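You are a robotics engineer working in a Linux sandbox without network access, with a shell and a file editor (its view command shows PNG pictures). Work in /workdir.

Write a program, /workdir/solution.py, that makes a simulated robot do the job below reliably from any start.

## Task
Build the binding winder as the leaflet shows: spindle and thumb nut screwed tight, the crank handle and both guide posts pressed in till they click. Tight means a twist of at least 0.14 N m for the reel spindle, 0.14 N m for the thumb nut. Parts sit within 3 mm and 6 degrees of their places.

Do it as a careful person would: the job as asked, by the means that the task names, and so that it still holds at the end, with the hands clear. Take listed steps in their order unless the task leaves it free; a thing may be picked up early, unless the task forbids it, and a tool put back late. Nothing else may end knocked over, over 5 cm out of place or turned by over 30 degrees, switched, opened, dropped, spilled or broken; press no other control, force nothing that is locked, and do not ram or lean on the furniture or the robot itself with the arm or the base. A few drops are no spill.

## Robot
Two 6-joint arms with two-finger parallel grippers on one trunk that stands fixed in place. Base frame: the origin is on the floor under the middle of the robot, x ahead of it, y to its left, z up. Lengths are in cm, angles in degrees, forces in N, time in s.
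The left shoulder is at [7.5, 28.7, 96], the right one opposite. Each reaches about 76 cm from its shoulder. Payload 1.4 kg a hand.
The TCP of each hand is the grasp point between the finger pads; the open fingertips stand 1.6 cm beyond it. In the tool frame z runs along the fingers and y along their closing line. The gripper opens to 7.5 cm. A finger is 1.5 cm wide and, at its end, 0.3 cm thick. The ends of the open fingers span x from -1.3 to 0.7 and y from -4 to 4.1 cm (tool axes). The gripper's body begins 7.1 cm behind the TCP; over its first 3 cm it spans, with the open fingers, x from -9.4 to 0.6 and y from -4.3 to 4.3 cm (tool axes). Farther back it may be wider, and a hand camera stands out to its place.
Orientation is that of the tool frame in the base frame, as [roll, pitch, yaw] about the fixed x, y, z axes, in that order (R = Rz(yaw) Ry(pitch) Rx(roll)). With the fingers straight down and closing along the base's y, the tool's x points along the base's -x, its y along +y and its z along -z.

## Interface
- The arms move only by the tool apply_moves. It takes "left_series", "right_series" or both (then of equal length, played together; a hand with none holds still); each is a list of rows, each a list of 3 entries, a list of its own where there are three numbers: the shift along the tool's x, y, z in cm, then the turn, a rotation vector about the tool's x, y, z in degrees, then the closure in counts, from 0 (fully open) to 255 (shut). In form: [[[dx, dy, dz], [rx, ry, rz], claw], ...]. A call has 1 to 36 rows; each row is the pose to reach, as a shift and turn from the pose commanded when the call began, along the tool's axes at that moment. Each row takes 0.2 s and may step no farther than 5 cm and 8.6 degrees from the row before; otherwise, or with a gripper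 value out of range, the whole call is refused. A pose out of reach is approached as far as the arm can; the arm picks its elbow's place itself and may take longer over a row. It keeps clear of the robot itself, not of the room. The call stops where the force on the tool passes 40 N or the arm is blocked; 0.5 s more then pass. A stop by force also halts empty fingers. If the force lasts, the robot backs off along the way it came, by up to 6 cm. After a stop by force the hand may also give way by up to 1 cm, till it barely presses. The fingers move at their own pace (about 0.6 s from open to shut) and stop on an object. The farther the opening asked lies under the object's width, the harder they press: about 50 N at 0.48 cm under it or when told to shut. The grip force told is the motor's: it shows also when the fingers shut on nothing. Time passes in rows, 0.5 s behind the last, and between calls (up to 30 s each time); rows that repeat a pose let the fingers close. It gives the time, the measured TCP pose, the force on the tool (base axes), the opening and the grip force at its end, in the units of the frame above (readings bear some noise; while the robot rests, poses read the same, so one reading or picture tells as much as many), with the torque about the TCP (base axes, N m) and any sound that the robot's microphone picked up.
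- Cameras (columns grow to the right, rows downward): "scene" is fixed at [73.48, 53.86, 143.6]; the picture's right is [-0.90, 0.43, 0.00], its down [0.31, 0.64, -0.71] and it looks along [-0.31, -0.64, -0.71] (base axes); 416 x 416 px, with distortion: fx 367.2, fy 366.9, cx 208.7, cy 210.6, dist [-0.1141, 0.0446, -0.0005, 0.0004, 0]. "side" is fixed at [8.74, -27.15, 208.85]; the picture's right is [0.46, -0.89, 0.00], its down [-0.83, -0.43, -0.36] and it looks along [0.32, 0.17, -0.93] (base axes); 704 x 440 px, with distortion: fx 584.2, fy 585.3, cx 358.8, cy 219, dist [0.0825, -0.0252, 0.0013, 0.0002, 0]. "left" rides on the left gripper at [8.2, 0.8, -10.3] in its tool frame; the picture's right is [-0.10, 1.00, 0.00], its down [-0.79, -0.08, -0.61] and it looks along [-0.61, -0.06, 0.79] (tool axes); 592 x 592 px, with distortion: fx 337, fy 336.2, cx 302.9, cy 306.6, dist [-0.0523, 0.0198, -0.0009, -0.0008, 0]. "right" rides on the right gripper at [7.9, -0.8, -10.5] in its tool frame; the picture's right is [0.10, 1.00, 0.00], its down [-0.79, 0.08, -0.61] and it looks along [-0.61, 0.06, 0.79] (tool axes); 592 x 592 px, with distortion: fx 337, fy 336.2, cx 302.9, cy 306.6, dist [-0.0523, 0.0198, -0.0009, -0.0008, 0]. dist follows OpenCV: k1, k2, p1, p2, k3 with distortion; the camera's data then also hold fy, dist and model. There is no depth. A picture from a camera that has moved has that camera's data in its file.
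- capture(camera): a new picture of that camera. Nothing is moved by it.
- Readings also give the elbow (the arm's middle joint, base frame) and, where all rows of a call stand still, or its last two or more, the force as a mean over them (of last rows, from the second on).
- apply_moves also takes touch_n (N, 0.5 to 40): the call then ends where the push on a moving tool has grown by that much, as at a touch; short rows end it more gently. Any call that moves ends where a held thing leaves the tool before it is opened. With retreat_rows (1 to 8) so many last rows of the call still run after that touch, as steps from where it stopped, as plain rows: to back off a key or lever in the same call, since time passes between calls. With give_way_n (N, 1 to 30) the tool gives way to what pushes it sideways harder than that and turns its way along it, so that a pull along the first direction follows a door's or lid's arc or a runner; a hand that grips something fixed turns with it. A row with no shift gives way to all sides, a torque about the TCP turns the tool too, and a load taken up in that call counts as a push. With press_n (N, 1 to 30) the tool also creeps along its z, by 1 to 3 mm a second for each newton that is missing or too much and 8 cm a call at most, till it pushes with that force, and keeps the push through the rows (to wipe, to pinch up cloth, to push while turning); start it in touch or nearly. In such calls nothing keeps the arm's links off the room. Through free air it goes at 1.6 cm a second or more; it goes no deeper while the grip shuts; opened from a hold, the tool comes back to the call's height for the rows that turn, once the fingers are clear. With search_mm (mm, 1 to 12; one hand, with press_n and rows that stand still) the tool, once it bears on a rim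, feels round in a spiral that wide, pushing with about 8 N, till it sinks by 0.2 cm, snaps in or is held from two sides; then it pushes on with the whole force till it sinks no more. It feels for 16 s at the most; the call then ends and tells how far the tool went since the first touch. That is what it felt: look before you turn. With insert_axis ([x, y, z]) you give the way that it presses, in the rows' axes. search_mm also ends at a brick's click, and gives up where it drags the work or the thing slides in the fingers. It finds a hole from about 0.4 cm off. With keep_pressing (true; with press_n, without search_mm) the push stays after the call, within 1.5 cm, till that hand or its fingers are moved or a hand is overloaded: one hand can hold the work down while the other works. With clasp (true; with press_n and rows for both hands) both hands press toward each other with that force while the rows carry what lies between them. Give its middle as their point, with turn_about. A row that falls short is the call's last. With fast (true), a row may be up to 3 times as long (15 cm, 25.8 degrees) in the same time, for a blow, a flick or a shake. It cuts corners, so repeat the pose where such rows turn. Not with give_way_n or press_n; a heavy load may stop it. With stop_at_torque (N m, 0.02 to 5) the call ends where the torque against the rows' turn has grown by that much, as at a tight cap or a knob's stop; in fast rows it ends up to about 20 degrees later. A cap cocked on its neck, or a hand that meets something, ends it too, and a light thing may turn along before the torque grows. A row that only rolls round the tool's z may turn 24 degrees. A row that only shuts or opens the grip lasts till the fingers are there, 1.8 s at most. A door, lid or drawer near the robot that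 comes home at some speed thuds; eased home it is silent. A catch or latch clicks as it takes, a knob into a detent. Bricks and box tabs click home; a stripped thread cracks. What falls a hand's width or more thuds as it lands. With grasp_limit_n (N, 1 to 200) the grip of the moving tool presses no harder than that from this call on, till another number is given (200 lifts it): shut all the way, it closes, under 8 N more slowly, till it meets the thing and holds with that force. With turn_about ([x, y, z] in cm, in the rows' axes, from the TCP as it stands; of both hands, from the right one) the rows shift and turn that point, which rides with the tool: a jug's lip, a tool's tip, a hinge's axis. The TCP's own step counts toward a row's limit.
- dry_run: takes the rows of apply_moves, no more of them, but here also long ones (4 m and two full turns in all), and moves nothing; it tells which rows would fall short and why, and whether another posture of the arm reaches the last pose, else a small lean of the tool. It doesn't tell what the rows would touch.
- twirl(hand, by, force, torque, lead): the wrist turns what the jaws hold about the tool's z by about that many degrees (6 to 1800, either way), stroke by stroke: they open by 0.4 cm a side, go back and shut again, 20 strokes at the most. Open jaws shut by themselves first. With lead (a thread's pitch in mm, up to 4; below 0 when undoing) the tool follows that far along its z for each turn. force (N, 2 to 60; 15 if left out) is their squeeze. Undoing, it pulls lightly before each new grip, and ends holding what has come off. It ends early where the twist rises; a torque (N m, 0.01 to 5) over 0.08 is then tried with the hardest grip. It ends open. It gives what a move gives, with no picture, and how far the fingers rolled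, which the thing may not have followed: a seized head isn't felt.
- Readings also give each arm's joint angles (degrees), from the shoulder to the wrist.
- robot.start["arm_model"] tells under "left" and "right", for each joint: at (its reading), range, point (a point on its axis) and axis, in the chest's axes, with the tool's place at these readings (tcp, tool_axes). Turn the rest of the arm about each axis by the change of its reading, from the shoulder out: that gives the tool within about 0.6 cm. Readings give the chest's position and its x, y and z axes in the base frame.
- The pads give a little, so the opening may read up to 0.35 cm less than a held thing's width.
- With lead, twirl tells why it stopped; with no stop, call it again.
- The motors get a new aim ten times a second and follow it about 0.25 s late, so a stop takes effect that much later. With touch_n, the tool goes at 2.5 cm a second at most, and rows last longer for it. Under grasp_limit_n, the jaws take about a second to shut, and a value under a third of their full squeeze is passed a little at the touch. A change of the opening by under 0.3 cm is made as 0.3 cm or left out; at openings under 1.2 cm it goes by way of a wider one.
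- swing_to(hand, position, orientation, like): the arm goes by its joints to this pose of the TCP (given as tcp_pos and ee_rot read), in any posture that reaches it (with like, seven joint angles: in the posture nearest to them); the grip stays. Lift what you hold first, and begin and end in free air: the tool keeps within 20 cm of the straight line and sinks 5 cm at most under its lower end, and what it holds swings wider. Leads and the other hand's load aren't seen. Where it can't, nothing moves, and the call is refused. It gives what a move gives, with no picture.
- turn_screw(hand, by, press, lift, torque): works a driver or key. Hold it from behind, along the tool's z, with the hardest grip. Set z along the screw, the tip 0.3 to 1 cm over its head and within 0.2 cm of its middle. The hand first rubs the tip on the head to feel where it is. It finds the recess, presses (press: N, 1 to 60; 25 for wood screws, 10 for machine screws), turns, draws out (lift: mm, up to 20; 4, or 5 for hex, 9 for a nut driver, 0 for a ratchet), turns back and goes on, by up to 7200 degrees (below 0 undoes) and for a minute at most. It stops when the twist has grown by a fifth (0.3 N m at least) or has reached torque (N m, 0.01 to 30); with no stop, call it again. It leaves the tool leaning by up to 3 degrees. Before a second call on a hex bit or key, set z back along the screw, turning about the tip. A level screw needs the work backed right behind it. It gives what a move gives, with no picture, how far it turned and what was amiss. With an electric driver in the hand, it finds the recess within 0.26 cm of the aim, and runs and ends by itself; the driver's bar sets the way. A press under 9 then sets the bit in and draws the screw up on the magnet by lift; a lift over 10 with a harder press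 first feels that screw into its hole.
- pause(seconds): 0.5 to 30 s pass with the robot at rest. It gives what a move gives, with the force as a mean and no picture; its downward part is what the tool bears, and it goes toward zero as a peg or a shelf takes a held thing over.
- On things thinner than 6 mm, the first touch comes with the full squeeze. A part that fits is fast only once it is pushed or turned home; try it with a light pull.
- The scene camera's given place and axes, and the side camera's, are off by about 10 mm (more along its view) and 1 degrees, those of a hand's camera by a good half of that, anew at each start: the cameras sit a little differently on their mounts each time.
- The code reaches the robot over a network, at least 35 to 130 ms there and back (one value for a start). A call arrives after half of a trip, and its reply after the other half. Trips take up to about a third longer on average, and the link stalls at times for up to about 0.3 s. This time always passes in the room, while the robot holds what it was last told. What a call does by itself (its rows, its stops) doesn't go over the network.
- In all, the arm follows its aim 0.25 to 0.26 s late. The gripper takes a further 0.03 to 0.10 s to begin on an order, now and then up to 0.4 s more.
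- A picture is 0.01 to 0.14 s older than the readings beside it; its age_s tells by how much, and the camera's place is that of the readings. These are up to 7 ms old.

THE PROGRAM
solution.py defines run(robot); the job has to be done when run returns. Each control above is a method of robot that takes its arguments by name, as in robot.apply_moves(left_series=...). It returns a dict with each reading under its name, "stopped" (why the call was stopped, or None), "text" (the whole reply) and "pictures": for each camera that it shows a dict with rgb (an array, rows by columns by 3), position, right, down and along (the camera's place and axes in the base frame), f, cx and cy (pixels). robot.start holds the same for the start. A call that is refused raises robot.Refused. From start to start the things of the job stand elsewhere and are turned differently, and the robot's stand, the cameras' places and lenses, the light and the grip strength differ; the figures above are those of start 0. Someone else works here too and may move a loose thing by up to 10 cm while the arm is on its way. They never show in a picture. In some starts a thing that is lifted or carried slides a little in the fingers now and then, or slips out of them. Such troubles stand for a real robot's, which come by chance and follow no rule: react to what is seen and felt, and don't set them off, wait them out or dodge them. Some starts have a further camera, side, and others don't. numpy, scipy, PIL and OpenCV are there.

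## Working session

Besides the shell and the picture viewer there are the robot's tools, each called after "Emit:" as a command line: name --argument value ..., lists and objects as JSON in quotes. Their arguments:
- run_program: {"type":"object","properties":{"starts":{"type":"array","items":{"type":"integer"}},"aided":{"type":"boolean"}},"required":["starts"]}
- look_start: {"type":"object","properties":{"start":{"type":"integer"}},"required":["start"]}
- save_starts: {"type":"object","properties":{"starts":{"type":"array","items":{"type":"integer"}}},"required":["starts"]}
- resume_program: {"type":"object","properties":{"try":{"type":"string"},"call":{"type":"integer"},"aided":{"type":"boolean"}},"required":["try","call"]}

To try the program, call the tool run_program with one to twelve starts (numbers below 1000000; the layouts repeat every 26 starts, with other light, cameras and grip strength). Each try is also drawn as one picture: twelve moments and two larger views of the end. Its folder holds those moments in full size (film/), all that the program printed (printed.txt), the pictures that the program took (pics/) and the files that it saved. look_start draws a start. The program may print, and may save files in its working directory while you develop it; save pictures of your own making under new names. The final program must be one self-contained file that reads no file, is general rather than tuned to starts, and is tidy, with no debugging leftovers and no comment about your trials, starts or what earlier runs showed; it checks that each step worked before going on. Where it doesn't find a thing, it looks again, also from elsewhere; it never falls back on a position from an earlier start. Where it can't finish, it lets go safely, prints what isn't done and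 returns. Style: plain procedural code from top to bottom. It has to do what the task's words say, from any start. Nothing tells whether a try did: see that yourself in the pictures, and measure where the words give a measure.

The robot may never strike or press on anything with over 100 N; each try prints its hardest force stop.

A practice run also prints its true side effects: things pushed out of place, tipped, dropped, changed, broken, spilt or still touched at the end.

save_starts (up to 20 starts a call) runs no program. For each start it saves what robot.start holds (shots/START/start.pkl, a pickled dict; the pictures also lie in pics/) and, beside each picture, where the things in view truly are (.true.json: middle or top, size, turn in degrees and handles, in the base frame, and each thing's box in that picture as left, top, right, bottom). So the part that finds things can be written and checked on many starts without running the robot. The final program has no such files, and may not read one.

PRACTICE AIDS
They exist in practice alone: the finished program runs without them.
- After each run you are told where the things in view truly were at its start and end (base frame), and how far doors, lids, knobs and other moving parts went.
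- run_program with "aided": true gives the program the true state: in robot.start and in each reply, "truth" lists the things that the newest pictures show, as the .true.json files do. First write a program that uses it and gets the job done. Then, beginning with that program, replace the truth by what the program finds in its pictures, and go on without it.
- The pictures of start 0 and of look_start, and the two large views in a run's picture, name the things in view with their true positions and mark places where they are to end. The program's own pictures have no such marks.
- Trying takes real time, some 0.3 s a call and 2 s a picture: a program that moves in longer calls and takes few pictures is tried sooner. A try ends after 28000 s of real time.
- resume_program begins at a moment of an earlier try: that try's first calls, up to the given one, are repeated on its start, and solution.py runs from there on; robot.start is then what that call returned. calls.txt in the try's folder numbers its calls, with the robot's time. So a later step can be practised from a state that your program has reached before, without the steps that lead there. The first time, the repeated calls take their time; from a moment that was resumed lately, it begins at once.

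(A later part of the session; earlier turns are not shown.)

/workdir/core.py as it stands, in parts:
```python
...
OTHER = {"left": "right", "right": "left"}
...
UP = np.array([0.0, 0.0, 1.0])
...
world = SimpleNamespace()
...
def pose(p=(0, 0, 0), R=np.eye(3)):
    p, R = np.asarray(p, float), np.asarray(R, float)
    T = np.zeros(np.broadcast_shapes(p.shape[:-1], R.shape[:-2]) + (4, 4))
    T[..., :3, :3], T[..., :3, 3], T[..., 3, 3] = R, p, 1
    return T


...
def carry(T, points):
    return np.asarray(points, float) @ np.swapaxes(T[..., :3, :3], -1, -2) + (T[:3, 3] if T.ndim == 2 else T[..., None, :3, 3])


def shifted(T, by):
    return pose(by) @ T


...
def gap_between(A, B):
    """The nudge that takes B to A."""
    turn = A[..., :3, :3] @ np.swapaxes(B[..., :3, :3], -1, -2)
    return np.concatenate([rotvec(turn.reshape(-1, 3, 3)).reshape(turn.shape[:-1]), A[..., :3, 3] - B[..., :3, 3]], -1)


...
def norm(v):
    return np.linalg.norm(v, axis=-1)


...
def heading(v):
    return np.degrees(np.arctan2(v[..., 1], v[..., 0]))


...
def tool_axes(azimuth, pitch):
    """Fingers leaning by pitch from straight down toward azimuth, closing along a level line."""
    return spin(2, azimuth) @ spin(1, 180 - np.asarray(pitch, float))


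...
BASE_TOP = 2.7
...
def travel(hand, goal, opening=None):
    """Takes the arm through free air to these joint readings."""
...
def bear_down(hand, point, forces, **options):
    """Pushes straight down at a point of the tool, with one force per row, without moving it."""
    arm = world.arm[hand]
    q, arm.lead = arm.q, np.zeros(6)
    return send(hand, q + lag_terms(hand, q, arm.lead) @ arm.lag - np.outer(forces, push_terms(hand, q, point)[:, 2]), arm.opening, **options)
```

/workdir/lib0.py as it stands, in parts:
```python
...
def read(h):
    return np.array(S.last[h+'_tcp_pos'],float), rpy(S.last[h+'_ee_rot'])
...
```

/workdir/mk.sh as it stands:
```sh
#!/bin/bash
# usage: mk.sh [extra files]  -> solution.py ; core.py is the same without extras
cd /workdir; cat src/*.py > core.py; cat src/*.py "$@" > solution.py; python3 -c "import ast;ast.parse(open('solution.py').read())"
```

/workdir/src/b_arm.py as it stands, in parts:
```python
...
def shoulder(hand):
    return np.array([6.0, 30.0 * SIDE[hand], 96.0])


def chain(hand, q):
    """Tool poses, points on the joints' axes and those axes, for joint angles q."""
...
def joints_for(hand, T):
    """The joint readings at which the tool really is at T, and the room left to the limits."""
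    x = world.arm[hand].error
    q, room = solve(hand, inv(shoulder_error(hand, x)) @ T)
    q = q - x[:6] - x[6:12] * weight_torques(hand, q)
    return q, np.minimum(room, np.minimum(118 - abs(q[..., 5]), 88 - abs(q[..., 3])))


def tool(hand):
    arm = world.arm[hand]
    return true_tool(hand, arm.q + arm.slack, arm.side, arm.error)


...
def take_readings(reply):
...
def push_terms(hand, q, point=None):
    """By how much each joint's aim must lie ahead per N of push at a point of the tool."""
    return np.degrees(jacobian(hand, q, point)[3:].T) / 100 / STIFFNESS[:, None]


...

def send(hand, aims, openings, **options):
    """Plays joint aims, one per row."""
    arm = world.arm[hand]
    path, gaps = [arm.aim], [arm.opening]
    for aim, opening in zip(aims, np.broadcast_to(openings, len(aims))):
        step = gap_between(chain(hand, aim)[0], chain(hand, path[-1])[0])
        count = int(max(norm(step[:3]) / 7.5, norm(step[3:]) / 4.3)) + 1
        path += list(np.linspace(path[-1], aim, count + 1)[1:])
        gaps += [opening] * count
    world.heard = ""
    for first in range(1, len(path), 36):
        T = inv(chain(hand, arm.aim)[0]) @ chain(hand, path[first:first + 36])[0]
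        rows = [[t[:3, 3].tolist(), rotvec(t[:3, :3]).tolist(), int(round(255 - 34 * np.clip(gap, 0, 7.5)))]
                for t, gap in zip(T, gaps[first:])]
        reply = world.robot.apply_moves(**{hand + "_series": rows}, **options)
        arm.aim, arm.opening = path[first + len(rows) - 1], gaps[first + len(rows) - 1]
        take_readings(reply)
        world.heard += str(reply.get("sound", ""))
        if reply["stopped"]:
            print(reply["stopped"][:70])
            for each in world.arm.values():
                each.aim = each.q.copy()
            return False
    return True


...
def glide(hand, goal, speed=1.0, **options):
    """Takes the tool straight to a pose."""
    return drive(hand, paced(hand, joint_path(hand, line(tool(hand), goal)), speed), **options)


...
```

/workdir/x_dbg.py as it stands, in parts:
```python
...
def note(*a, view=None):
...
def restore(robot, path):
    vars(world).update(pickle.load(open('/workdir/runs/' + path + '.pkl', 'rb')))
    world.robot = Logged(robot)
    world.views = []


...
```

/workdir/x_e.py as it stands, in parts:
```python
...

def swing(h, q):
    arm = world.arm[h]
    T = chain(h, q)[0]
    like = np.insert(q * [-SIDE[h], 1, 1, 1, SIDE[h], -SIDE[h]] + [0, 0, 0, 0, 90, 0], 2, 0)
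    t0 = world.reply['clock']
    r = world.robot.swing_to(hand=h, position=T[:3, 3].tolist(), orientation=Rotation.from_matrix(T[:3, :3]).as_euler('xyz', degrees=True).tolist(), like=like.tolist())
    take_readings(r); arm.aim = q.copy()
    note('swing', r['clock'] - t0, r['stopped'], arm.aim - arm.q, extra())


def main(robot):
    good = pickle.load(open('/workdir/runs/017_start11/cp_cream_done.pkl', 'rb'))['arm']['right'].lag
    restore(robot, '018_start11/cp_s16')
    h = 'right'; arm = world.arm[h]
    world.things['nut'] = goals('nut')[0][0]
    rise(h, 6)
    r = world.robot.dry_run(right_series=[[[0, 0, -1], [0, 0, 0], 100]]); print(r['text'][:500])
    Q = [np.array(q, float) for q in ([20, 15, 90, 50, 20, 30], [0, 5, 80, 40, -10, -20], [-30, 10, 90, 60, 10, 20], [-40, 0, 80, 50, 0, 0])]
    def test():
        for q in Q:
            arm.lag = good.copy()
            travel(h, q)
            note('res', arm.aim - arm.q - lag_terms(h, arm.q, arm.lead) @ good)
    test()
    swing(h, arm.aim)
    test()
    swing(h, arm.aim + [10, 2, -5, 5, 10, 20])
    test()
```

```bash
cd /workdir && python3 - <<'E'
p='src/b_arm.py'; s=open(p).read()
s=s.replace('''        world.heard += str(reply.get("sound", ""))
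        if reply["stopped"]:
            print(reply["stopped"][:70])
            for each in world.arm.values():
                each.aim = each.q.copy()
            return False
''','''        world.heard += str(reply.get("heard", ""))
        if reply["stopped"]:
            world.stopped = reply["stopped"]
            world.arm[OTHER[hand]].aim = world.arm[OTHER[hand]].q
            rest(hand)
            return False
''')
s=s.replace('''    world.heard = ""
''','''    world.heard = world.stopped = ""
''')
s=s.replace('''def send(hand''','''def rest(hand):
    """Sets the arm's aim to where it is, which leaves no doubt about the aim."""
    arm = world.arm[hand]
    arm.aim, arm.lead, T = arm.q, np.zeros(6), chain(hand, arm.q)[0]
    try:
        take_readings(world.robot.swing_to(hand=hand, position=T[:3, 3].tolist(), like=world.reply[hand + "_joint angles"],
                                           orientation=Rotation.from_matrix(T[:3, :3]).as_euler("xyz", degrees=True).tolist()))
    except world.robot.Refused as refusal:
        note("REFUSED", str(refusal))


def send(hand''')
open(p,'w').write(s)
s=open('x_e.py').read()
s=s[:s.index('def swing')]+'''def main(robot):
    restore(robot, '017_start11/cp_cream_done')
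    h = 'left'; arm = world.arm[h]
    P = carry(world.things['base'], (-10, 2, BASE_TOP))
    for pitch, da, modes in ((55, 0, ({}, dict(give_way_n=30), 'press')), (15, 0, ({},)), (55, 45, ({},))):
        T = pose(P, tool_axes(heading(P - shoulder(h)) + da, pitch)) @ pose((-.3, 0, -1.55))
        travel(h, joints_for(h, shifted(T, 3 * UP))[0], 0)
        for mode in modes:
            glide(h, shifted(T, -.15 * UP), .4)
            last = 0; out = []
            for f in (5, 8, 10, 12, 14, 16, 19, 22, 25):
                kw = mode if mode != 'press' else dict(press_n=f - 2, insert_axis=(chain(h, arm.aim)[0][:3, :3].T @ -UP).tolist())
                q = arm.q.copy()
                ok = bear_down(h, P, np.linspace(last, f, 4), **kw); last = f
                d = gap_between(chain(h, q - f * push_terms(h, q, P)[:, 2])[0], chain(h, q)[0])
                out.append('%d:%.0f' % (f, world.reply[h + '_force'][2]))
                if not ok:
                    break
            note(pitch, da, mode, *out, 'lag', f * push_terms(h, q, P)[:, 2], 'deg %.1f cm %.1f' % (norm(d[:3]), norm(d[3:])), world.reply[h + '_force'], world.stopped[:70], gap_between(tool(h), T))
            rest(h)
            glide(h, shifted(T, 3 * UP), 1)
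'''
open('x_e.py','w').write(s)
E
./mk.sh x_dbg.py x_e.py
```

```text
(no output)
```

Emit:
resume_program --try "017_start11" --call 287 --aided true

```text
start 11: the program crashed; ended at 918 s after 37 calls; force stops 0; side effects: none; picture: runs/023_start11/film.png
truly, at the start (base frame, cm): spacer ring middle [33.3, -4.8, 74.7], turned 90.0 degrees; teal reel flange middle [53.5, 13.0, 75.1], turned -170.0 degrees; pink binding roll middle [42.3, 21.5, 77.2], turned -93.0 degrees; cream reel flange middle [51.2, -38.5, 75.5], turned -90.0 degrees; reel spindle middle [37.0, 0.2, 75.5], turned -165.0 degrees; thumb nut middle [40.6, -17.6, 75.0], turned 80.0 degrees; crank handle middle [44.1, -25.6, 75.1], turned -161.0 degrees; guide post middle [38.2, -27.3, 80.3], turned -90.0 degrees; guide post middle [38.2, -31.5, 80.3], turned -90.0 degrees; post block middle [38.2, -31.5, 75.2], turned -90.0 degrees; blue class mat middle [48.2, -8.0, 74.1], turned -90.0 degrees; winder base middle [51.7, -8.0, 76.3], turned -90.0 degrees
truly, at the end (base frame, cm): teal reel flange middle [51.5, -12.4, 80.7], turned 157.0 degrees; pink binding roll middle [51.6, -12.4, 83.2], turned -123.0 degrees; cream reel flange middle [51.5, -12.4, 86.5], turned -67.0 degrees; reel spindle middle [51.5, -12.4, 83.1], turned -42.0 degrees; thumb nut middle [40.6, -17.6, 75.0], turned 80.0 degrees; crank handle middle [44.1, -25.6, 75.1], turned -161.0 degrees; guide post middle [38.2, -27.3, 80.3], turned -90.0 degrees; guide post middle [38.2, -31.5, 80.3], turned -90.0 degrees; winder base middle [51.5, -7.9, 76.3], turned -91.0 degrees; blue class mat middle [48.2, -8.0, 74.1], turned -90.0 degrees; leaflet middle [79.4, -4.3, 87.3], turned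 -89.0 degrees; post block middle [38.2, -31.5, 75.2], turned -90.0 degrees
295 55 0 {} 5:4 8:7 10:10 12:1 lag [ -0.    -4.59  -3.   -12.81  -0.12  -0.1 ] deg 20.4 cm 11.9 [-0.4, 0.5, 1.2] stopped in row 4 (left hand): the arm was blocked (hand on something o [-0.7  -0.93  0.05  0.24 -0.17  0.35]
303 55 0 {'give_way_n': 30} 5:5 8:7 10:10 12:0 lag [ -0.    -4.59  -3.   -12.79  -0.1   -0.07] deg 20.4 cm 11.9 [0.5, -0.7, 0.5] stopped in row 4 (left hand): the arm was blocked (hand on something o [-0.6  -1.09 -0.04  0.31 -0.15  0.36]
310 55 0 press 5:8 8:11 10:-1 lag [ -0.    -3.82  -2.49 -10.66  -0.08  -0.06] deg 17.0 cm 10.0 [-0.6, 0.9, -1.0] stopped in row 4 (left hand): the arm was blocked (hand on something o [-1.56 -2.49  0.02  0.7  -0.45  0.38]
323 15 0 {} 5:4 8:7 10:10 12:12 14:15 16:15 19:18 22:22 25:24 lag [-0.   -9.56 -4.94 -3.42 -0.65 -0.13] deg 17.9 cm 12.3 [-0.3, -1.1, 24.0]  [ 1.76  3.37 -0.07 -1.4   0.82 -0.56]
Traceback (most recent call last):
  File "solution.py", line 1526, in run
    main(robot)
    ~~~~^^^^^^^
  File "solution.py", line 1572, in main
    glide(h, shifted(T, 3 * UP), 1)
    ~~~~~^^^^^^^^^^^^^^^^^^^^^^^^^^
  File "solution.py", line 366, in glide
    return drive(hand, paced(hand, joint_path(hand, line(tool(hand), goal)), speed), **options)
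                                   ~~~~~~~~~~^^^^^^^^^^^^^^^^^^^^^^^^^^^^^^
  File "solution.py", line 355, in joint_path
    raise Trouble("out of reach")
<run_path>.Trouble: out of reach
```

```bash
cd /workdir && python3 - <<'E'
s=open('x_e.py').read()
s=s[:s.index('def main')]+'''def main(robot):
    restore(robot, '017_start11/cp_cream_done')
    h = 'left'; arm = world.arm[h]
    P = carry(world.things['base'], (-10, 2, BASE_TOP))
    T = pose(P, tool_axes(heading(P - shoulder(h)), 55)) @ pose((-.3, 0, -1.55))
    travel(h, joints_for(h, shifted(T, 3 * UP))[0], 0)
    for mode, seqs in ((dict(fast=True), [[2, 4, 6, 8], [9, 10], [11, 12], [13, 14], [15, 16]]), ({}, [[2, 4, 6, 8], [12], [16]]), ({}, [[2, 4, 6, 8], [12, 16, 20, 16, 12, 8]]),
                       ({}, [[2, 4, 6, 8], [12, 13, 13, 13, 13, 13, 13, 13, 13, 13, 8]]), (dict(fast=True), [[2, 4, 6, 8], [12, 16, 20, 16, 12, 8]]), (dict(stop_at_torque=5), [[2, 4, 6, 8], [10, 12, 14]]), (dict(touch_n=39), [[2, 4, 6, 8], [10, 12, 14]])):
        glide(h, shifted(T, -.15 * UP), .4)
        out = []
        for f in seqs:
            t = world.reply['clock']
            ok = bear_down(h, P, f, **mode)
            out.append('%d:%.0f(%.1fs)' % (max(f), world.reply[h + '_force'][2], world.reply['clock'] - t))
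            if not ok:
                break
        note(mode, *out, world.stopped[:60], gap_between(tool(h), T))
        rest(h)
        glide(h, shifted(T, 2 * UP), 1)
'''
open('x_e.py','w').write(s)
E
./mk.sh x_dbg.py x_e.py
```

```text
(no output)
```

Emit:
resume_program --try "017_start11" --call 287 --aided true

```text
start 11: the program ran to its end; ended at 925 s after 42 calls; force stops 0; side effects: none; picture: runs/024_start11/film.png
truly, at the start (base frame, cm): spacer ring middle [33.3, -4.8, 74.7], turned 90.0 degrees; teal reel flange middle [53.5, 13.0, 75.1], turned -170.0 degrees; pink binding roll middle [42.3, 21.5, 77.2], turned -93.0 degrees; cream reel flange middle [51.2, -38.5, 75.5], turned -90.0 degrees; reel spindle middle [37.0, 0.2, 75.5], turned -165.0 degrees; thumb nut middle [40.6, -17.6, 75.0], turned 80.0 degrees; crank handle middle [44.1, -25.6, 75.1], turned -161.0 degrees; guide post middle [38.2, -27.3, 80.3], turned -90.0 degrees; guide post middle [38.2, -31.5, 80.3], turned -90.0 degrees; post block middle [38.2, -31.5, 75.2], turned -90.0 degrees; blue class mat middle [48.2, -8.0, 74.1], turned -90.0 degrees; winder base middle [51.7, -8.0, 76.3], turned -90.0 degrees
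truly, at the end (base frame, cm): teal reel flange middle [51.5, -12.4, 80.7], turned 157.0 degrees; pink binding roll middle [51.6, -12.4, 83.2], turned -123.0 degrees; cream reel flange middle [51.5, -12.4, 86.5], turned -67.0 degrees; reel spindle middle [51.5, -12.5, 83.1], turned -42.0 degrees; thumb nut middle [40.6, -17.6, 75.0], turned 80.0 degrees; crank handle middle [44.1, -25.6, 75.1], turned -161.0 degrees; guide post middle [38.2, -27.3, 80.3], turned -90.0 degrees; guide post middle [38.2, -31.5, 80.3], turned -90.0 degrees; winder base middle [51.5, -8.0, 76.3], turned -91.0 degrees; blue class mat middle [48.2, -8.0, 74.1], turned -90.0 degrees; leaflet middle [79.4, -4.3, 87.3], turned -89.0 degrees; post block middle [38.2, -31.5, 75.2], turned -90.0 degrees
294 {'fast': True} 8:7(1.3s) 10:9(1.0s) 12:0(2.3s) stopped in row 2 (left hand): the arm was blocked (hand on s [-0.62 -0.86 -0.2   0.18 -0.28  0.34]
300 {} 8:7(1.4s) 12:-1(2.1s) stopped in row 1 (left hand): the arm was blocked (hand on s [-0.8  -1.09  0.09  0.31 -0.22  0.37]
305 {} 8:8(1.4s) 20:8(1.8s)  [-0.33 -0.49 -0.18  0.13 -0.14  0.11]
310 {} 8:8(1.4s) 13:8(3.0s)  [-0.3  -0.62  0.14  0.1  -0.02  0.11]
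315 {'fast': True} 8:8(1.5s) 20:9(1.8s)  [-0.21 -0.03 -0.09  0.12 -0.13  0.1 ]
321 {'stop_at_torque': 5} 8:8(1.3s) 14:0(2.5s) stopped in row 3 (left hand): the arm was blocked (hand on s [-0.52 -0.81 -0.05  0.23 -0.15  0.37]
327 {'touch_n': 39} 8:8(3.3s) 14:-1(4.3s) stopped in row 3 (left hand): the arm was blocked (hand on s [-0.58 -0.91 -0.05  0.32 -0.2   0.36]
```

```bash
cd /workdir && ls -la . src && cat mk.sh && wc -l src/* x_*.py && cat src/a_head.py src/b_arm.py
```

```text
.:
total 365032
drwxr-xr-x  8 agent agent      4096 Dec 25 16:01 .
drwxr-xr-x 22 root  root       4096 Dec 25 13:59 ..
-rw-r--r--  1 agent agent      1406 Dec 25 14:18 body.py
-rw-r--r--  1 agent agent    167843 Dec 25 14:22 cal1.pkl
-rw-r--r--  1 agent agent       966 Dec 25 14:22 cal1.py
-rw-r--r--  1 agent agent      1661 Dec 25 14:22 cal2.py
-rw-r--r--  1 agent agent      2383 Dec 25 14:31 cal3.pkl
-rw-r--r--  1 agent agent      1579 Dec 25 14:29 cal3.py
-rw-r--r--  1 agent agent     67017 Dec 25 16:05 core.py
-rw-r--r--  1 agent agent      1545 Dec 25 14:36 dbg.py
-rw-r--r--  1 agent agent      2091 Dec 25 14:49 dims.py
-rw-r--r--  1 agent agent       677 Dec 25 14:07 kin.py
-rw-r--r--  1 agent agent      1992 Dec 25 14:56 lg.py
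-rw-r--r--  1 agent agent      4476 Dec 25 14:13 lib0.py
-rwxr-xr-x  1 agent agent       226 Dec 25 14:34 mk.sh
-rw-r--r--  1 agent agent       662 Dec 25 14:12 mont.py
drwxr-xr-x  2 agent agent      4096 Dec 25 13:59 pics
-rw-r--r--  1 agent agent      1137 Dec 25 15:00 plot.py
-rw-r--r--  1 agent agent       701 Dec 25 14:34 replay.py
drwxr-xr-x 27 agent agent      4096 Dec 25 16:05 runs
drwxr-xr-x 28 agent agent      4096 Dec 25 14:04 shots
-rw-r--r--  1 agent agent     73744 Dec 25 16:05 solution.py
drwxr-xr-x  2 agent agent      4096 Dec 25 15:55 src
drwxr-xr-x  3 agent agent      4096 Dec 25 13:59 start0
-rw-r--r--  1 agent agent       575 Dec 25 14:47 sv.py
-rw-r--r--  1 agent agent       689 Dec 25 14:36 t1.py
-rw-r--r--  1 agent agent       716 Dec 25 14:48 t2.py
-rw-r--r--  1 agent agent       966 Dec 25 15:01 t3.py
-rw-r--r--  1 agent agent      1383 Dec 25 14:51 t4.py
-rw-r--r--  1 agent agent      1101 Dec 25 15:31 t5.py
-rw-r--r--  1 agent agent      1138 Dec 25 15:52 t6.py
-rw-r--r--  1 agent agent       836 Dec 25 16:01 t7.py
-rw-r--r--  1 agent agent       302 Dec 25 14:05 tr.py
drwxr-xr-x  2 agent agent      4096 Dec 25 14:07 v
-rw-r--r--  1 agent agent 373310587 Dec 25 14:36 v4.pkl
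-rw-r--r--  1 agent agent      5762 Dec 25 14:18 vis.py
-rw-r--r--  1 agent agent      4641 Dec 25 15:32 x_dbg.py
-rw-r--r--  1 agent agent      2086 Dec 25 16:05 x_e.py
-rw-r--r--  1 agent agent       605 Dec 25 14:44 x_survey.py

src:
total 96
drwxr-xr-x 2 agent agent  4096 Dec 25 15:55 .
drwxr-xr-x 8 agent agent  4096 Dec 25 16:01 ..
-rw-r--r-- 1 agent agent  2969 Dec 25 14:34 a_head.py
-rw-r--r-- 1 agent agent 13721 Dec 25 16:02 b_arm.py
-rw-r--r-- 1 agent agent  6846 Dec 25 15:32 c_shapes.py
-rw-r--r-- 1 agent agent 10346 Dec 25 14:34 d_grid.py
-rw-r--r-- 1 agent agent  4939 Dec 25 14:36 e_fit.py
-rw-r--r-- 1 agent agent  5694 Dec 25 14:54 f_space.py
-rw-r--r-- 1 agent agent  9591 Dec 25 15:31 g_survey.py
-rw-r--r-- 1 agent agent  5951 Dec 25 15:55 h_plan.py
-rw-r--r-- 1 agent agent  3591 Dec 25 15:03 i_act.py
-rw-r--r-- 1 agent agent  1888 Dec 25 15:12 j_screw.py
-rw-r--r-- 1 agent agent  1481 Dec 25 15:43 k_fit_on.py
#!/bin/bash
# usage: mk.sh [extra files]  -> solution.py ; core.py is the same without extras
cd /workdir; cat src/*.py > core.py; cat src/*.py "$@" > solution.py; python3 -c "import ast;ast.parse(open('solution.py').read())"
  108 src/a_head.py
  294 src/b_arm.py
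  131 src/c_shapes.py
  211 src/d_grid.py
  102 src/e_fit.py
  122 src/f_space.py
  173 src/g_survey.py
  106 src/h_plan.py
   82 src/i_act.py
   41 src/j_screw.py
   29 src/k_fit_on.py
  129 x_dbg.py
   42 x_e.py
   22 x_survey.py
 1592 total
"""Builds the binding winder: spindle, spacer, flanges, roll, nut, crank handle and guide posts.

Lengths are in cm, angles in degrees. The grid of the cutting mat is the reference for everything:
each hand picture is located on it, which also calibrates the arm that carries the camera.
"""
from types import SimpleNamespace

import cv2
import numpy as np
from scipy.ndimage import gaussian_filter, map_coordinates
from scipy.optimize import least_squares
from scipy.spatial import ConvexHull, cKDTree
from scipy.spatial.transform import Rotation

HANDS = ("left", "right")
OTHER = {"left": "right", "right": "left"}
SIDE = {"left": 1, "right": -1}
UP = np.array([0.0, 0.0, 1.0])
MAT_Z = 74.3
MAT_HALF = np.array([18.5, 38.0])
CELL = 2.54

world = SimpleNamespace()


class Trouble(Exception):
    """A step did not work."""


# ---------------------------------------------------------------- poses

def spin(axis, angle):
    """Rotation matrices about the x, y or z axis."""
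    a = np.radians(np.asarray(angle, float))
    R = np.zeros(a.shape + (3, 3))
    i, j = (axis + 1) % 3, (axis + 2) % 3
    R[..., axis, axis] = 1
    R[..., i, i] = R[..., j, j] = np.cos(a)
    R[..., j, i] = np.sin(a)
    R[..., i, j] = -np.sin(a)
    return R


def rot(vector):
    return Rotation.from_rotvec(np.asarray(vector, float), degrees=True).as_matrix()


def rotvec(R):
    return Rotation.from_matrix(R).as_rotvec(degrees=True)


def pose(p=(0, 0, 0), R=np.eye(3)):
    p, R = np.asarray(p, float), np.asarray(R, float)
    T = np.zeros(np.broadcast_shapes(p.shape[:-1], R.shape[:-2]) + (4, 4))
    T[..., :3, :3], T[..., :3, 3], T[..., 3, 3] = R, p, 1
    return T


def inv(T):
    return np.linalg.inv(T)


def carry(T, points):
    return np.asarray(points, float) @ np.swapaxes(T[..., :3, :3], -1, -2) + (T[:3, 3] if T.ndim == 2 else T[..., None, :3, 3])


def shifted(T, by):
    return pose(by) @ T


def nudged(T, d):
    """T turned about its own origin by d[:3] and shifted by d[3:], both in world axes."""
    return pose(T[..., :3, 3] + d[..., 3:], rot(d[..., :3]) @ T[..., :3, :3])


def gap_between(A, B):
    """The nudge that takes B to A."""
    turn = A[..., :3, :3] @ np.swapaxes(B[..., :3, :3], -1, -2)
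    return np.concatenate([rotvec(turn.reshape(-1, 3, 3)).reshape(turn.shape[:-1]), A[..., :3, 3] - B[..., :3, 3]], -1)


def turned(T, point, vector):
    return pose(point, rot(vector)) @ pose(-np.asarray(point, float)) @ T


def norm(v):
    return np.linalg.norm(v, axis=-1)


def unit(v):
    return v / np.maximum(norm(v), 1e-9)[..., None]


def wrap(angle):
    return (angle + 180) % 360 - 180


def heading(v):
    return np.degrees(np.arctan2(v[..., 1], v[..., 0]))


def tilt(T):
    return np.degrees(np.arccos(np.clip(T[2, 2], -1, 1)))


def tool_axes(azimuth, pitch):
    """Fingers leaning by pitch from straight down toward azimuth, closing along a level line."""
    return spin(2, azimuth) @ spin(1, 180 - np.asarray(pitch, float))


# ---------------------------------------------------------------- the arms

# The error model of an arm: joint offsets, sag per N m, play, shoulder mount, camera mount.
ERROR_MEAN = np.array([0, 0, 0, 0, 0, 0, 0, .05, .05, .5, .55, .03, -.16, -.06, -.03, -.04, -.1, -.1,
                       0, -.8, 0, 0, 0, -.3, 0, 0, 0, 0, 0, 0])
ERROR_SPREAD = np.array([.01, .6, 1, 2.5, 1.2, 2.5, .001, .02, .06, .12, .15, .03, .03, .02, .02, .02, .03, .03,
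                         .5, .6, 1.2, 2, 2, .5, .7, .7, .7, .6, .6, .6])
JOINT_NOISE = np.array([.07, .04, .04, .06, .07, .07])
LAG_MEAN = np.array([1, 1, 1, 1, 1, 1, 0, 0, -.15, 0, 0, 0, 0, -.01, 0, -.4, -.85, 0, .4])
LAG_SPREAD = np.array([.2, .1, .15, .15, .15, .2, .05, .15, .15, .15, .1, .1, 0, .02, .02, .3, .3, 0, .4])
RIPPLE = np.array([.12, .16, .26, .22, .14, .17])
STIFFNESS = np.radians([80, 80, 80, 10, 10, 10])


def shoulder(hand):
    return np.array([6.0, 30.0 * SIDE[hand], 96.0])


def chain(hand, q):
    """Tool poses, points on the joints' axes and those axes, for joint angles q."""
    q = np.asarray(q, float)
    A = spin(2, q[..., 0])
    B = A @ spin(1, q[..., 1])
    C = B @ spin(1, q[..., 2] - 90)
    D = C @ spin(1, q[..., 3])
    E = D @ spin(2, q[..., 4])
    R = E @ spin(0, q[..., 5]) @ spin(1, 90)
    top = shoulder(hand) + 2 * A[..., 0]
    elbow = top + 26.4 * B[..., 2]
    wrist = elbow + C @ [24.5, 0, 6]
    neck = wrist + 7.4 * D[..., 0]
    points = np.stack([top - 2 * A[..., 0], top, elbow, wrist, neck, neck], -2)
    axes = np.stack([A[..., 2], A[..., 1], A[..., 1], A[..., 1], D[..., 2], E[..., 0]], -2)
    return pose(neck + R @ [4.4, 0, 16.635], R), points, axes


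def solve(hand, T):
    """Joint angles for tool poses, and how many degrees are left to the nearest limit."""
    R = T[..., :3, :3]
    w = T[..., :3, 3] - R @ [4.4, 0, 16.635] - shoulder(hand)
    q1 = heading(w)
    M = spin(2, -q1) @ R
    z, x = M[..., 2], M[..., 0]
    dip = np.arctan2(-z[..., 2], z[..., 0])
    dip = np.where(dip < -np.pi / 2, dip + 2 * np.pi, dip)
    out, high = norm(w[..., :2]) - 2 - 7.4 * np.cos(dip), w[..., 2] + 7.4 * np.sin(dip)
    span = np.hypot(out, high)
    bend = np.arccos(np.clip((span ** 2 - 26.4 ** 2 - 25.224 ** 2) / (2 * 26.4 * 25.224), -1, 1))
    q2 = np.degrees(np.arctan2(out, high) - np.arctan2(25.224 * np.sin(bend), 26.4 + 25.224 * np.cos(bend)))
    q3 = np.degrees(bend) + 13.76
    x0 = np.stack([-np.sin(dip), 0 * dip, -np.cos(dip)], -1)
    roll = np.arctan2((x * np.cross(z, x0)).sum(-1), (x * x0).sum(-1))
    q = np.stack([q1, q2, q3, np.degrees(dip) + 90 - q2 - q3, np.degrees(np.arcsin(np.clip(z[..., 1], -1, 1))), np.degrees(roll)], -1)
    room = np.min([(51.62 - span) * 5, 165 - q3, 88 - abs(q[..., 3]), 75 - abs(q[..., 4]), 118 - abs(q[..., 5]), 100 - abs(q1), q2 + 45], axis=0)
    return q, room


def jacobian(hand, q, point=None):
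    """Turn (degrees) and shift (cm) of a point on the tool per degree of each joint."""
    T, points, axes = chain(hand, q)
    point = T[:3, 3] if point is None else point
    return np.vstack([axes.T, np.radians(np.cross(axes, point - points)).T])


def weight_torques(hand, q):
    """Roughly what gravity asks of each joint, in N m."""
    T, points, axes = chain(hand, q)
    hand_mass = T[..., :3, 3] - T[..., :3, :3] @ [2.4, 0, 7.6]
    places = np.stack([points[..., 2, :], points[..., 3, :], hand_mass], -2)
    beyond = np.array([[0, 0, 0], [1.2, 1.1, 1], [0, 1.1, 1], [0, 0, 1], [0, 0, 1], [0, 0, 1]])
    levers = beyond @ places - beyond.sum(1)[:, None] * points
    return -0.098 * (np.cross(levers, UP) * axes).sum(-1)


def true_tool(hand, q, side, x):
    """Where the tool really is at joint readings q, with the play taken up to that side."""
    T = chain(hand, q + x[..., :6] + x[..., 6:12] * weight_torques(hand, q) + x[..., 12:18] * side)[0]
    return shoulder_error(hand, x) @ T


def shoulder_error(hand, x):
    return pose(shoulder(hand) + x[..., 21:24], rot(x[..., 18:21])) @ pose(-shoulder(hand))


def camera_mount(hand, x):
    return nudged(world.arm[hand].mount, x[..., 24:30])


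def joints_for(hand, T):
    """The joint readings at which the tool really is at T, and the room left to the limits."""
    x = world.arm[hand].error
    q, room = solve(hand, inv(shoulder_error(hand, x)) @ T)
    q = q - x[:6] - x[6:12] * weight_torques(hand, q)
    return q, np.minimum(room, np.minimum(118 - abs(q[..., 5]), 88 - abs(q[..., 3])))


def tool(hand):
    arm = world.arm[hand]
    return true_tool(hand, arm.q + arm.slack, arm.side, arm.error)


def read_pose(reply, hand):
    return pose(reply[hand + "_tcp_pos"], Rotation.from_euler("xyz", reply[hand + "_ee_rot"], degrees=True).as_matrix())


def read_joints(reply, hand):
    """The joint readings, sharpened by the finer reading of the tool's place."""
    q = (np.array(reply[hand + "_joint angles"])[[0, 1, 3, 4, 5, 6]] - [0, 0, 0, 0, 90, 0])
    q = q * [-SIDE[hand], 1, 1, 1, SIDE[hand], -SIDE[hand]]
    weight = 1 / np.array([.035] * 3 + [.006] * 3)
    A = np.vstack([jacobian(hand, q) * weight[:, None], np.eye(6) / .03])
    b = np.r_[gap_between(read_pose(reply, hand), chain(hand, q)[0]) * weight, np.zeros(6)]
    return q + np.linalg.lstsq(A, b, rcond=None)[0]


def take_readings(reply):
    for hand, arm in world.arm.items():
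        if hand + "_tcp_pos" in reply:
            q = read_joints(reply, hand)
            arm.side = np.clip(arm.side + (q - arm.q) / .17, -1, 1)
            arm.slack = arm.slack * np.exp(-np.abs(q - arm.q) / [1, 6, 6, 6, 1, 1])
            arm.q, arm.gap = q, reply[hand + "_finger_gap"]
            arm.force = np.array(reply[hand + "_force"])
    world.reply = reply


def wake(robot):
    world.robot, world.arm = robot, {}
    for hand in HANDS:
        T, q = read_pose(robot.start, hand), read_joints(robot.start, hand)
        world.arm[hand] = SimpleNamespace(
            q=q, aim=q.copy(), side=np.zeros(6), slack=np.zeros(6), lead=np.zeros(6),
            lag=LAG_MEAN.copy(), lag_spread=np.diag(LAG_SPREAD ** 2), opening=7.5, held=None, grip=None, error=ERROR_MEAN.copy(), spread=np.diag(ERROR_SPREAD ** 2), sights=[],
            mount=inv(T) @ make_view(robot.start["pictures"][hand]).T)
    take_readings(robot.start)


def push_terms(hand, q, point=None):
    """By how much each joint's aim must lie ahead per N of push at a point of the tool."""
    return np.degrees(jacobian(hand, q, point)[3:].T) / 100 / STIFFNESS[:, None]


def lag_terms(hand, q, lead):
    """What makes the joints trail their aims: friction, bias, the arm's weight and that of the held part."""
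    load = weight_torques(hand, q)
    friction = np.array([.31, .5, 1, .72, .63, .7]) + np.array([0, .085, 0, .15, .4, 0]) * np.abs(load)
    return np.column_stack([np.diag(lead * friction), np.eye(6), np.diag(load), push_terms(hand, q)[:, 2] * (world.arm[hand].held is not None)])


def learn_lag(hand, sliding):
    arm = world.arm[hand]
    H = lag_terms(hand, arm.q, arm.lead)[sliding]
    arm.lag_spread = arm.lag_spread + np.diag((LAG_SPREAD / 12) ** 2)
    gain = arm.lag_spread @ H.T @ np.linalg.inv(H @ arm.lag_spread @ H.T + np.diag(RIPPLE[sliding] ** 2))
    arm.lag = arm.lag + gain @ np.clip((arm.aim - arm.q)[sliding] - H @ arm.lag, -1, 1)
    arm.lag_spread = arm.lag_spread - gain @ H @ arm.lag_spread


def rest(hand):
    """Sets the arm's aim to where it is, which leaves no doubt about the aim."""
    arm = world.arm[hand]
    arm.aim, arm.lead, T = arm.q, np.zeros(6), chain(hand, arm.q)[0]
    try:
        take_readings(world.robot.swing_to(hand=hand, position=T[:3, 3].tolist(), like=world.reply[hand + "_joint angles"],
                                           orientation=Rotation.from_matrix(T[:3, :3]).as_euler("xyz", degrees=True).tolist()))
    except world.robot.Refused as refusal:
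        note("REFUSED", str(refusal))


def send(hand, aims, openings, **options):
    """Plays joint aims, one per row."""
    arm = world.arm[hand]
    path, gaps = [arm.aim], [arm.opening]
    for aim, opening in zip(aims, np.broadcast_to(openings, len(aims))):
        step = gap_between(chain(hand, aim)[0], chain(hand, path[-1])[0])
        count = int(max(norm(step[:3]) / 7.5, norm(step[3:]) / 4.3)) + 1
        path += list(np.linspace(path[-1], aim, count + 1)[1:])
        gaps += [opening] * count
    world.heard = world.stopped = ""
    for first in range(1, len(path), 36):
        T = inv(chain(hand, arm.aim)[0]) @ chain(hand, path[first:first + 36])[0]
        rows = [[t[:3, 3].tolist(), rotvec(t[:3, :3]).tolist(), int(round(255 - 34 * np.clip(gap, 0, 7.5)))]
                for t, gap in zip(T, gaps[first:])]
        reply = world.robot.apply_moves(**{hand + "_series": rows}, **options)
        arm.aim, arm.opening = path[first + len(rows) - 1], gaps[first + len(rows) - 1]
        take_readings(reply)
        world.heard += str(reply.get("heard", ""))
        if reply["stopped"]:
            world.stopped = reply["stopped"]
            world.arm[OTHER[hand]].aim = world.arm[OTHER[hand]].q
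            rest(hand)
            return False
    return True


def aims_for(hand, path, push=None):
    """Aims for a path of joint readings: ahead by the lag, and by what a push (N) needs."""
    arm, aims = world.arm[hand], []
    before = arm.q
    for q, force in zip(path, np.broadcast_to(0.0 if push is None else push, (len(path), 3))):
        arm.lead = np.clip(arm.lead * np.where(np.abs(q - before) > 1e-4, 1, .5) + (q - before) / .05, -1, 1)
        aims.append(q + lag_terms(hand, q, arm.lead) @ arm.lag + push_terms(hand, q) @ force)
        before = q
    return np.array(aims)


def drive(hand, path, opening=None, push=None, **options):
    """Follows joint readings, one per row."""
    arm = world.arm[hand]
    start, side = arm.q, arm.side
    for step in np.diff(np.vstack([start, path]), axis=0):
        side = np.clip(side + step / .17, -1, 1)
    done = send(hand, aims_for(hand, path, push), arm.opening if opening is None else opening, **options)
    arm.side = np.where(np.abs(path - start).max(0) > 1, side, arm.side)
    if done and push is None:
        learn_lag(hand, (np.abs(arm.lead) == 1) & (((arm.q - start) * arm.lead > .15) | ((path[-1] - arm.q) * arm.lead > 0)))
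    return done


def paced(hand, path, speed, ease=True):
    """The joint path in rows of at most speed cm, slowing down toward its end."""
    path = np.asarray(path)
    T = chain(hand, path)[0]
    steps = gap_between(T[1:], T[:-1])
    length = np.r_[0, np.cumsum(np.max([norm(steps[:, 3:]), norm(steps[:, :3]) / 2, np.abs(np.diff(path, axis=0)).max(1) / 2.5], axis=0) + 1e-9)]
    marks, step = [length[-1]], min(speed, .12) if ease else speed
    while marks[-1] - step > .3 * step:
        marks.append(marks[-1] - step)
        step = min(speed, step * 1.5, max(.6, .6 * marks[-1]))
    return np.column_stack([np.interp(marks[::-1], length, column) for column in path.T])


def line(A, B):
    """Poses along the straight way from A to B."""
    d = gap_between(B, A)
    count = int(max(norm(d[3:]), norm(d[:3]) / 3)) + 2
    return nudged(A, np.linspace(0, 1, count + 1)[:, None] * d)


def joint_path(hand, poses):
    """Joint readings along tool poses, starting from the present ones and allowing for the play."""
    arm = world.arm[hand]
    path, room = joints_for(hand, np.asarray(poses))
    if room[1:].min() < min(0, room[0]) - .2:
        raise Trouble("out of reach")
    side = arm.side
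    for i in range(1, len(path)):
        side = np.clip(side + (path[i] - path[i - 1] + (arm.error[12:18] * side + arm.slack) * -(i > 1)) / .17, -1, 1)
        path[i] -= arm.error[12:18] * side + arm.slack
    path[0] = arm.q
    return path


def glide(hand, goal, speed=1.0, **options):
    """Takes the tool straight to a pose."""
    return drive(hand, paced(hand, joint_path(hand, line(tool(hand), goal)), speed), **options)


def set_fingers(hand, opening, force=None, rows=4):
    options = {} if force is None else {"grasp_limit_n": force}
    return send(hand, [world.arm[hand].aim] * rows, opening, **options)


def sinking(hand, point):
    """The way a point on the tool goes per cm that the shoulder alone lowers it, and the degrees that takes."""
    way = jacobian(hand, world.arm[hand].q, point)[3:, 1]
    return way / -way[2], -1 / way[2]


def home_in(hand, goal, point, tolerance=.05, high=0.0, height_tolerance=.2):
    """Brings the tool near a pose by small moves of few joints; what counts most is where the given point of it is sideways.

    With high, it stops that far above, such that the shoulder alone will lower it onto the pose."""
    arm, local = world.arm[hand], carry(inv(goal), point)
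    for attempt in range(12):
        here = carry(tool(hand), local)
        down = sinking(hand, here)[0]
        W = np.diag(1 / np.array([1.0, 1.0, 2.5, tolerance, tolerance, height_tolerance]))
        W[3:5, 5] = down[:2] / tolerance * (high > 0)
        miss = W @ np.r_[gap_between(goal, tool(hand))[:3], point - high * down - here]
        if max(norm(miss[:2]), abs(miss[2]), norm(miss[3:5]), abs(miss[5])) < 1 + attempt / 12:
            return attempt
        J, best = W @ jacobian(hand, arm.q, here), (np.inf, None)
        for choice in range(1, 64):
            moving = (choice >> np.arange(6)) & 1
            A = J * moving
            step = np.linalg.solve(A.T @ A + np.eye(6) * .3, A.T @ miss)
            best = min(best, (((miss - A @ step) ** 2).sum() + .3 * (step ** 2).sum() + ((.6 * A * RIPPLE) ** 2).sum(), step), key=lambda b: b[0])
        step = best[1]
        step = step - arm.error[12:18] * (np.sign(step) - arm.side) * (step != 0)
        drive(hand, arm.q + np.outer([.5, .85, 1], step))
    return -1
```

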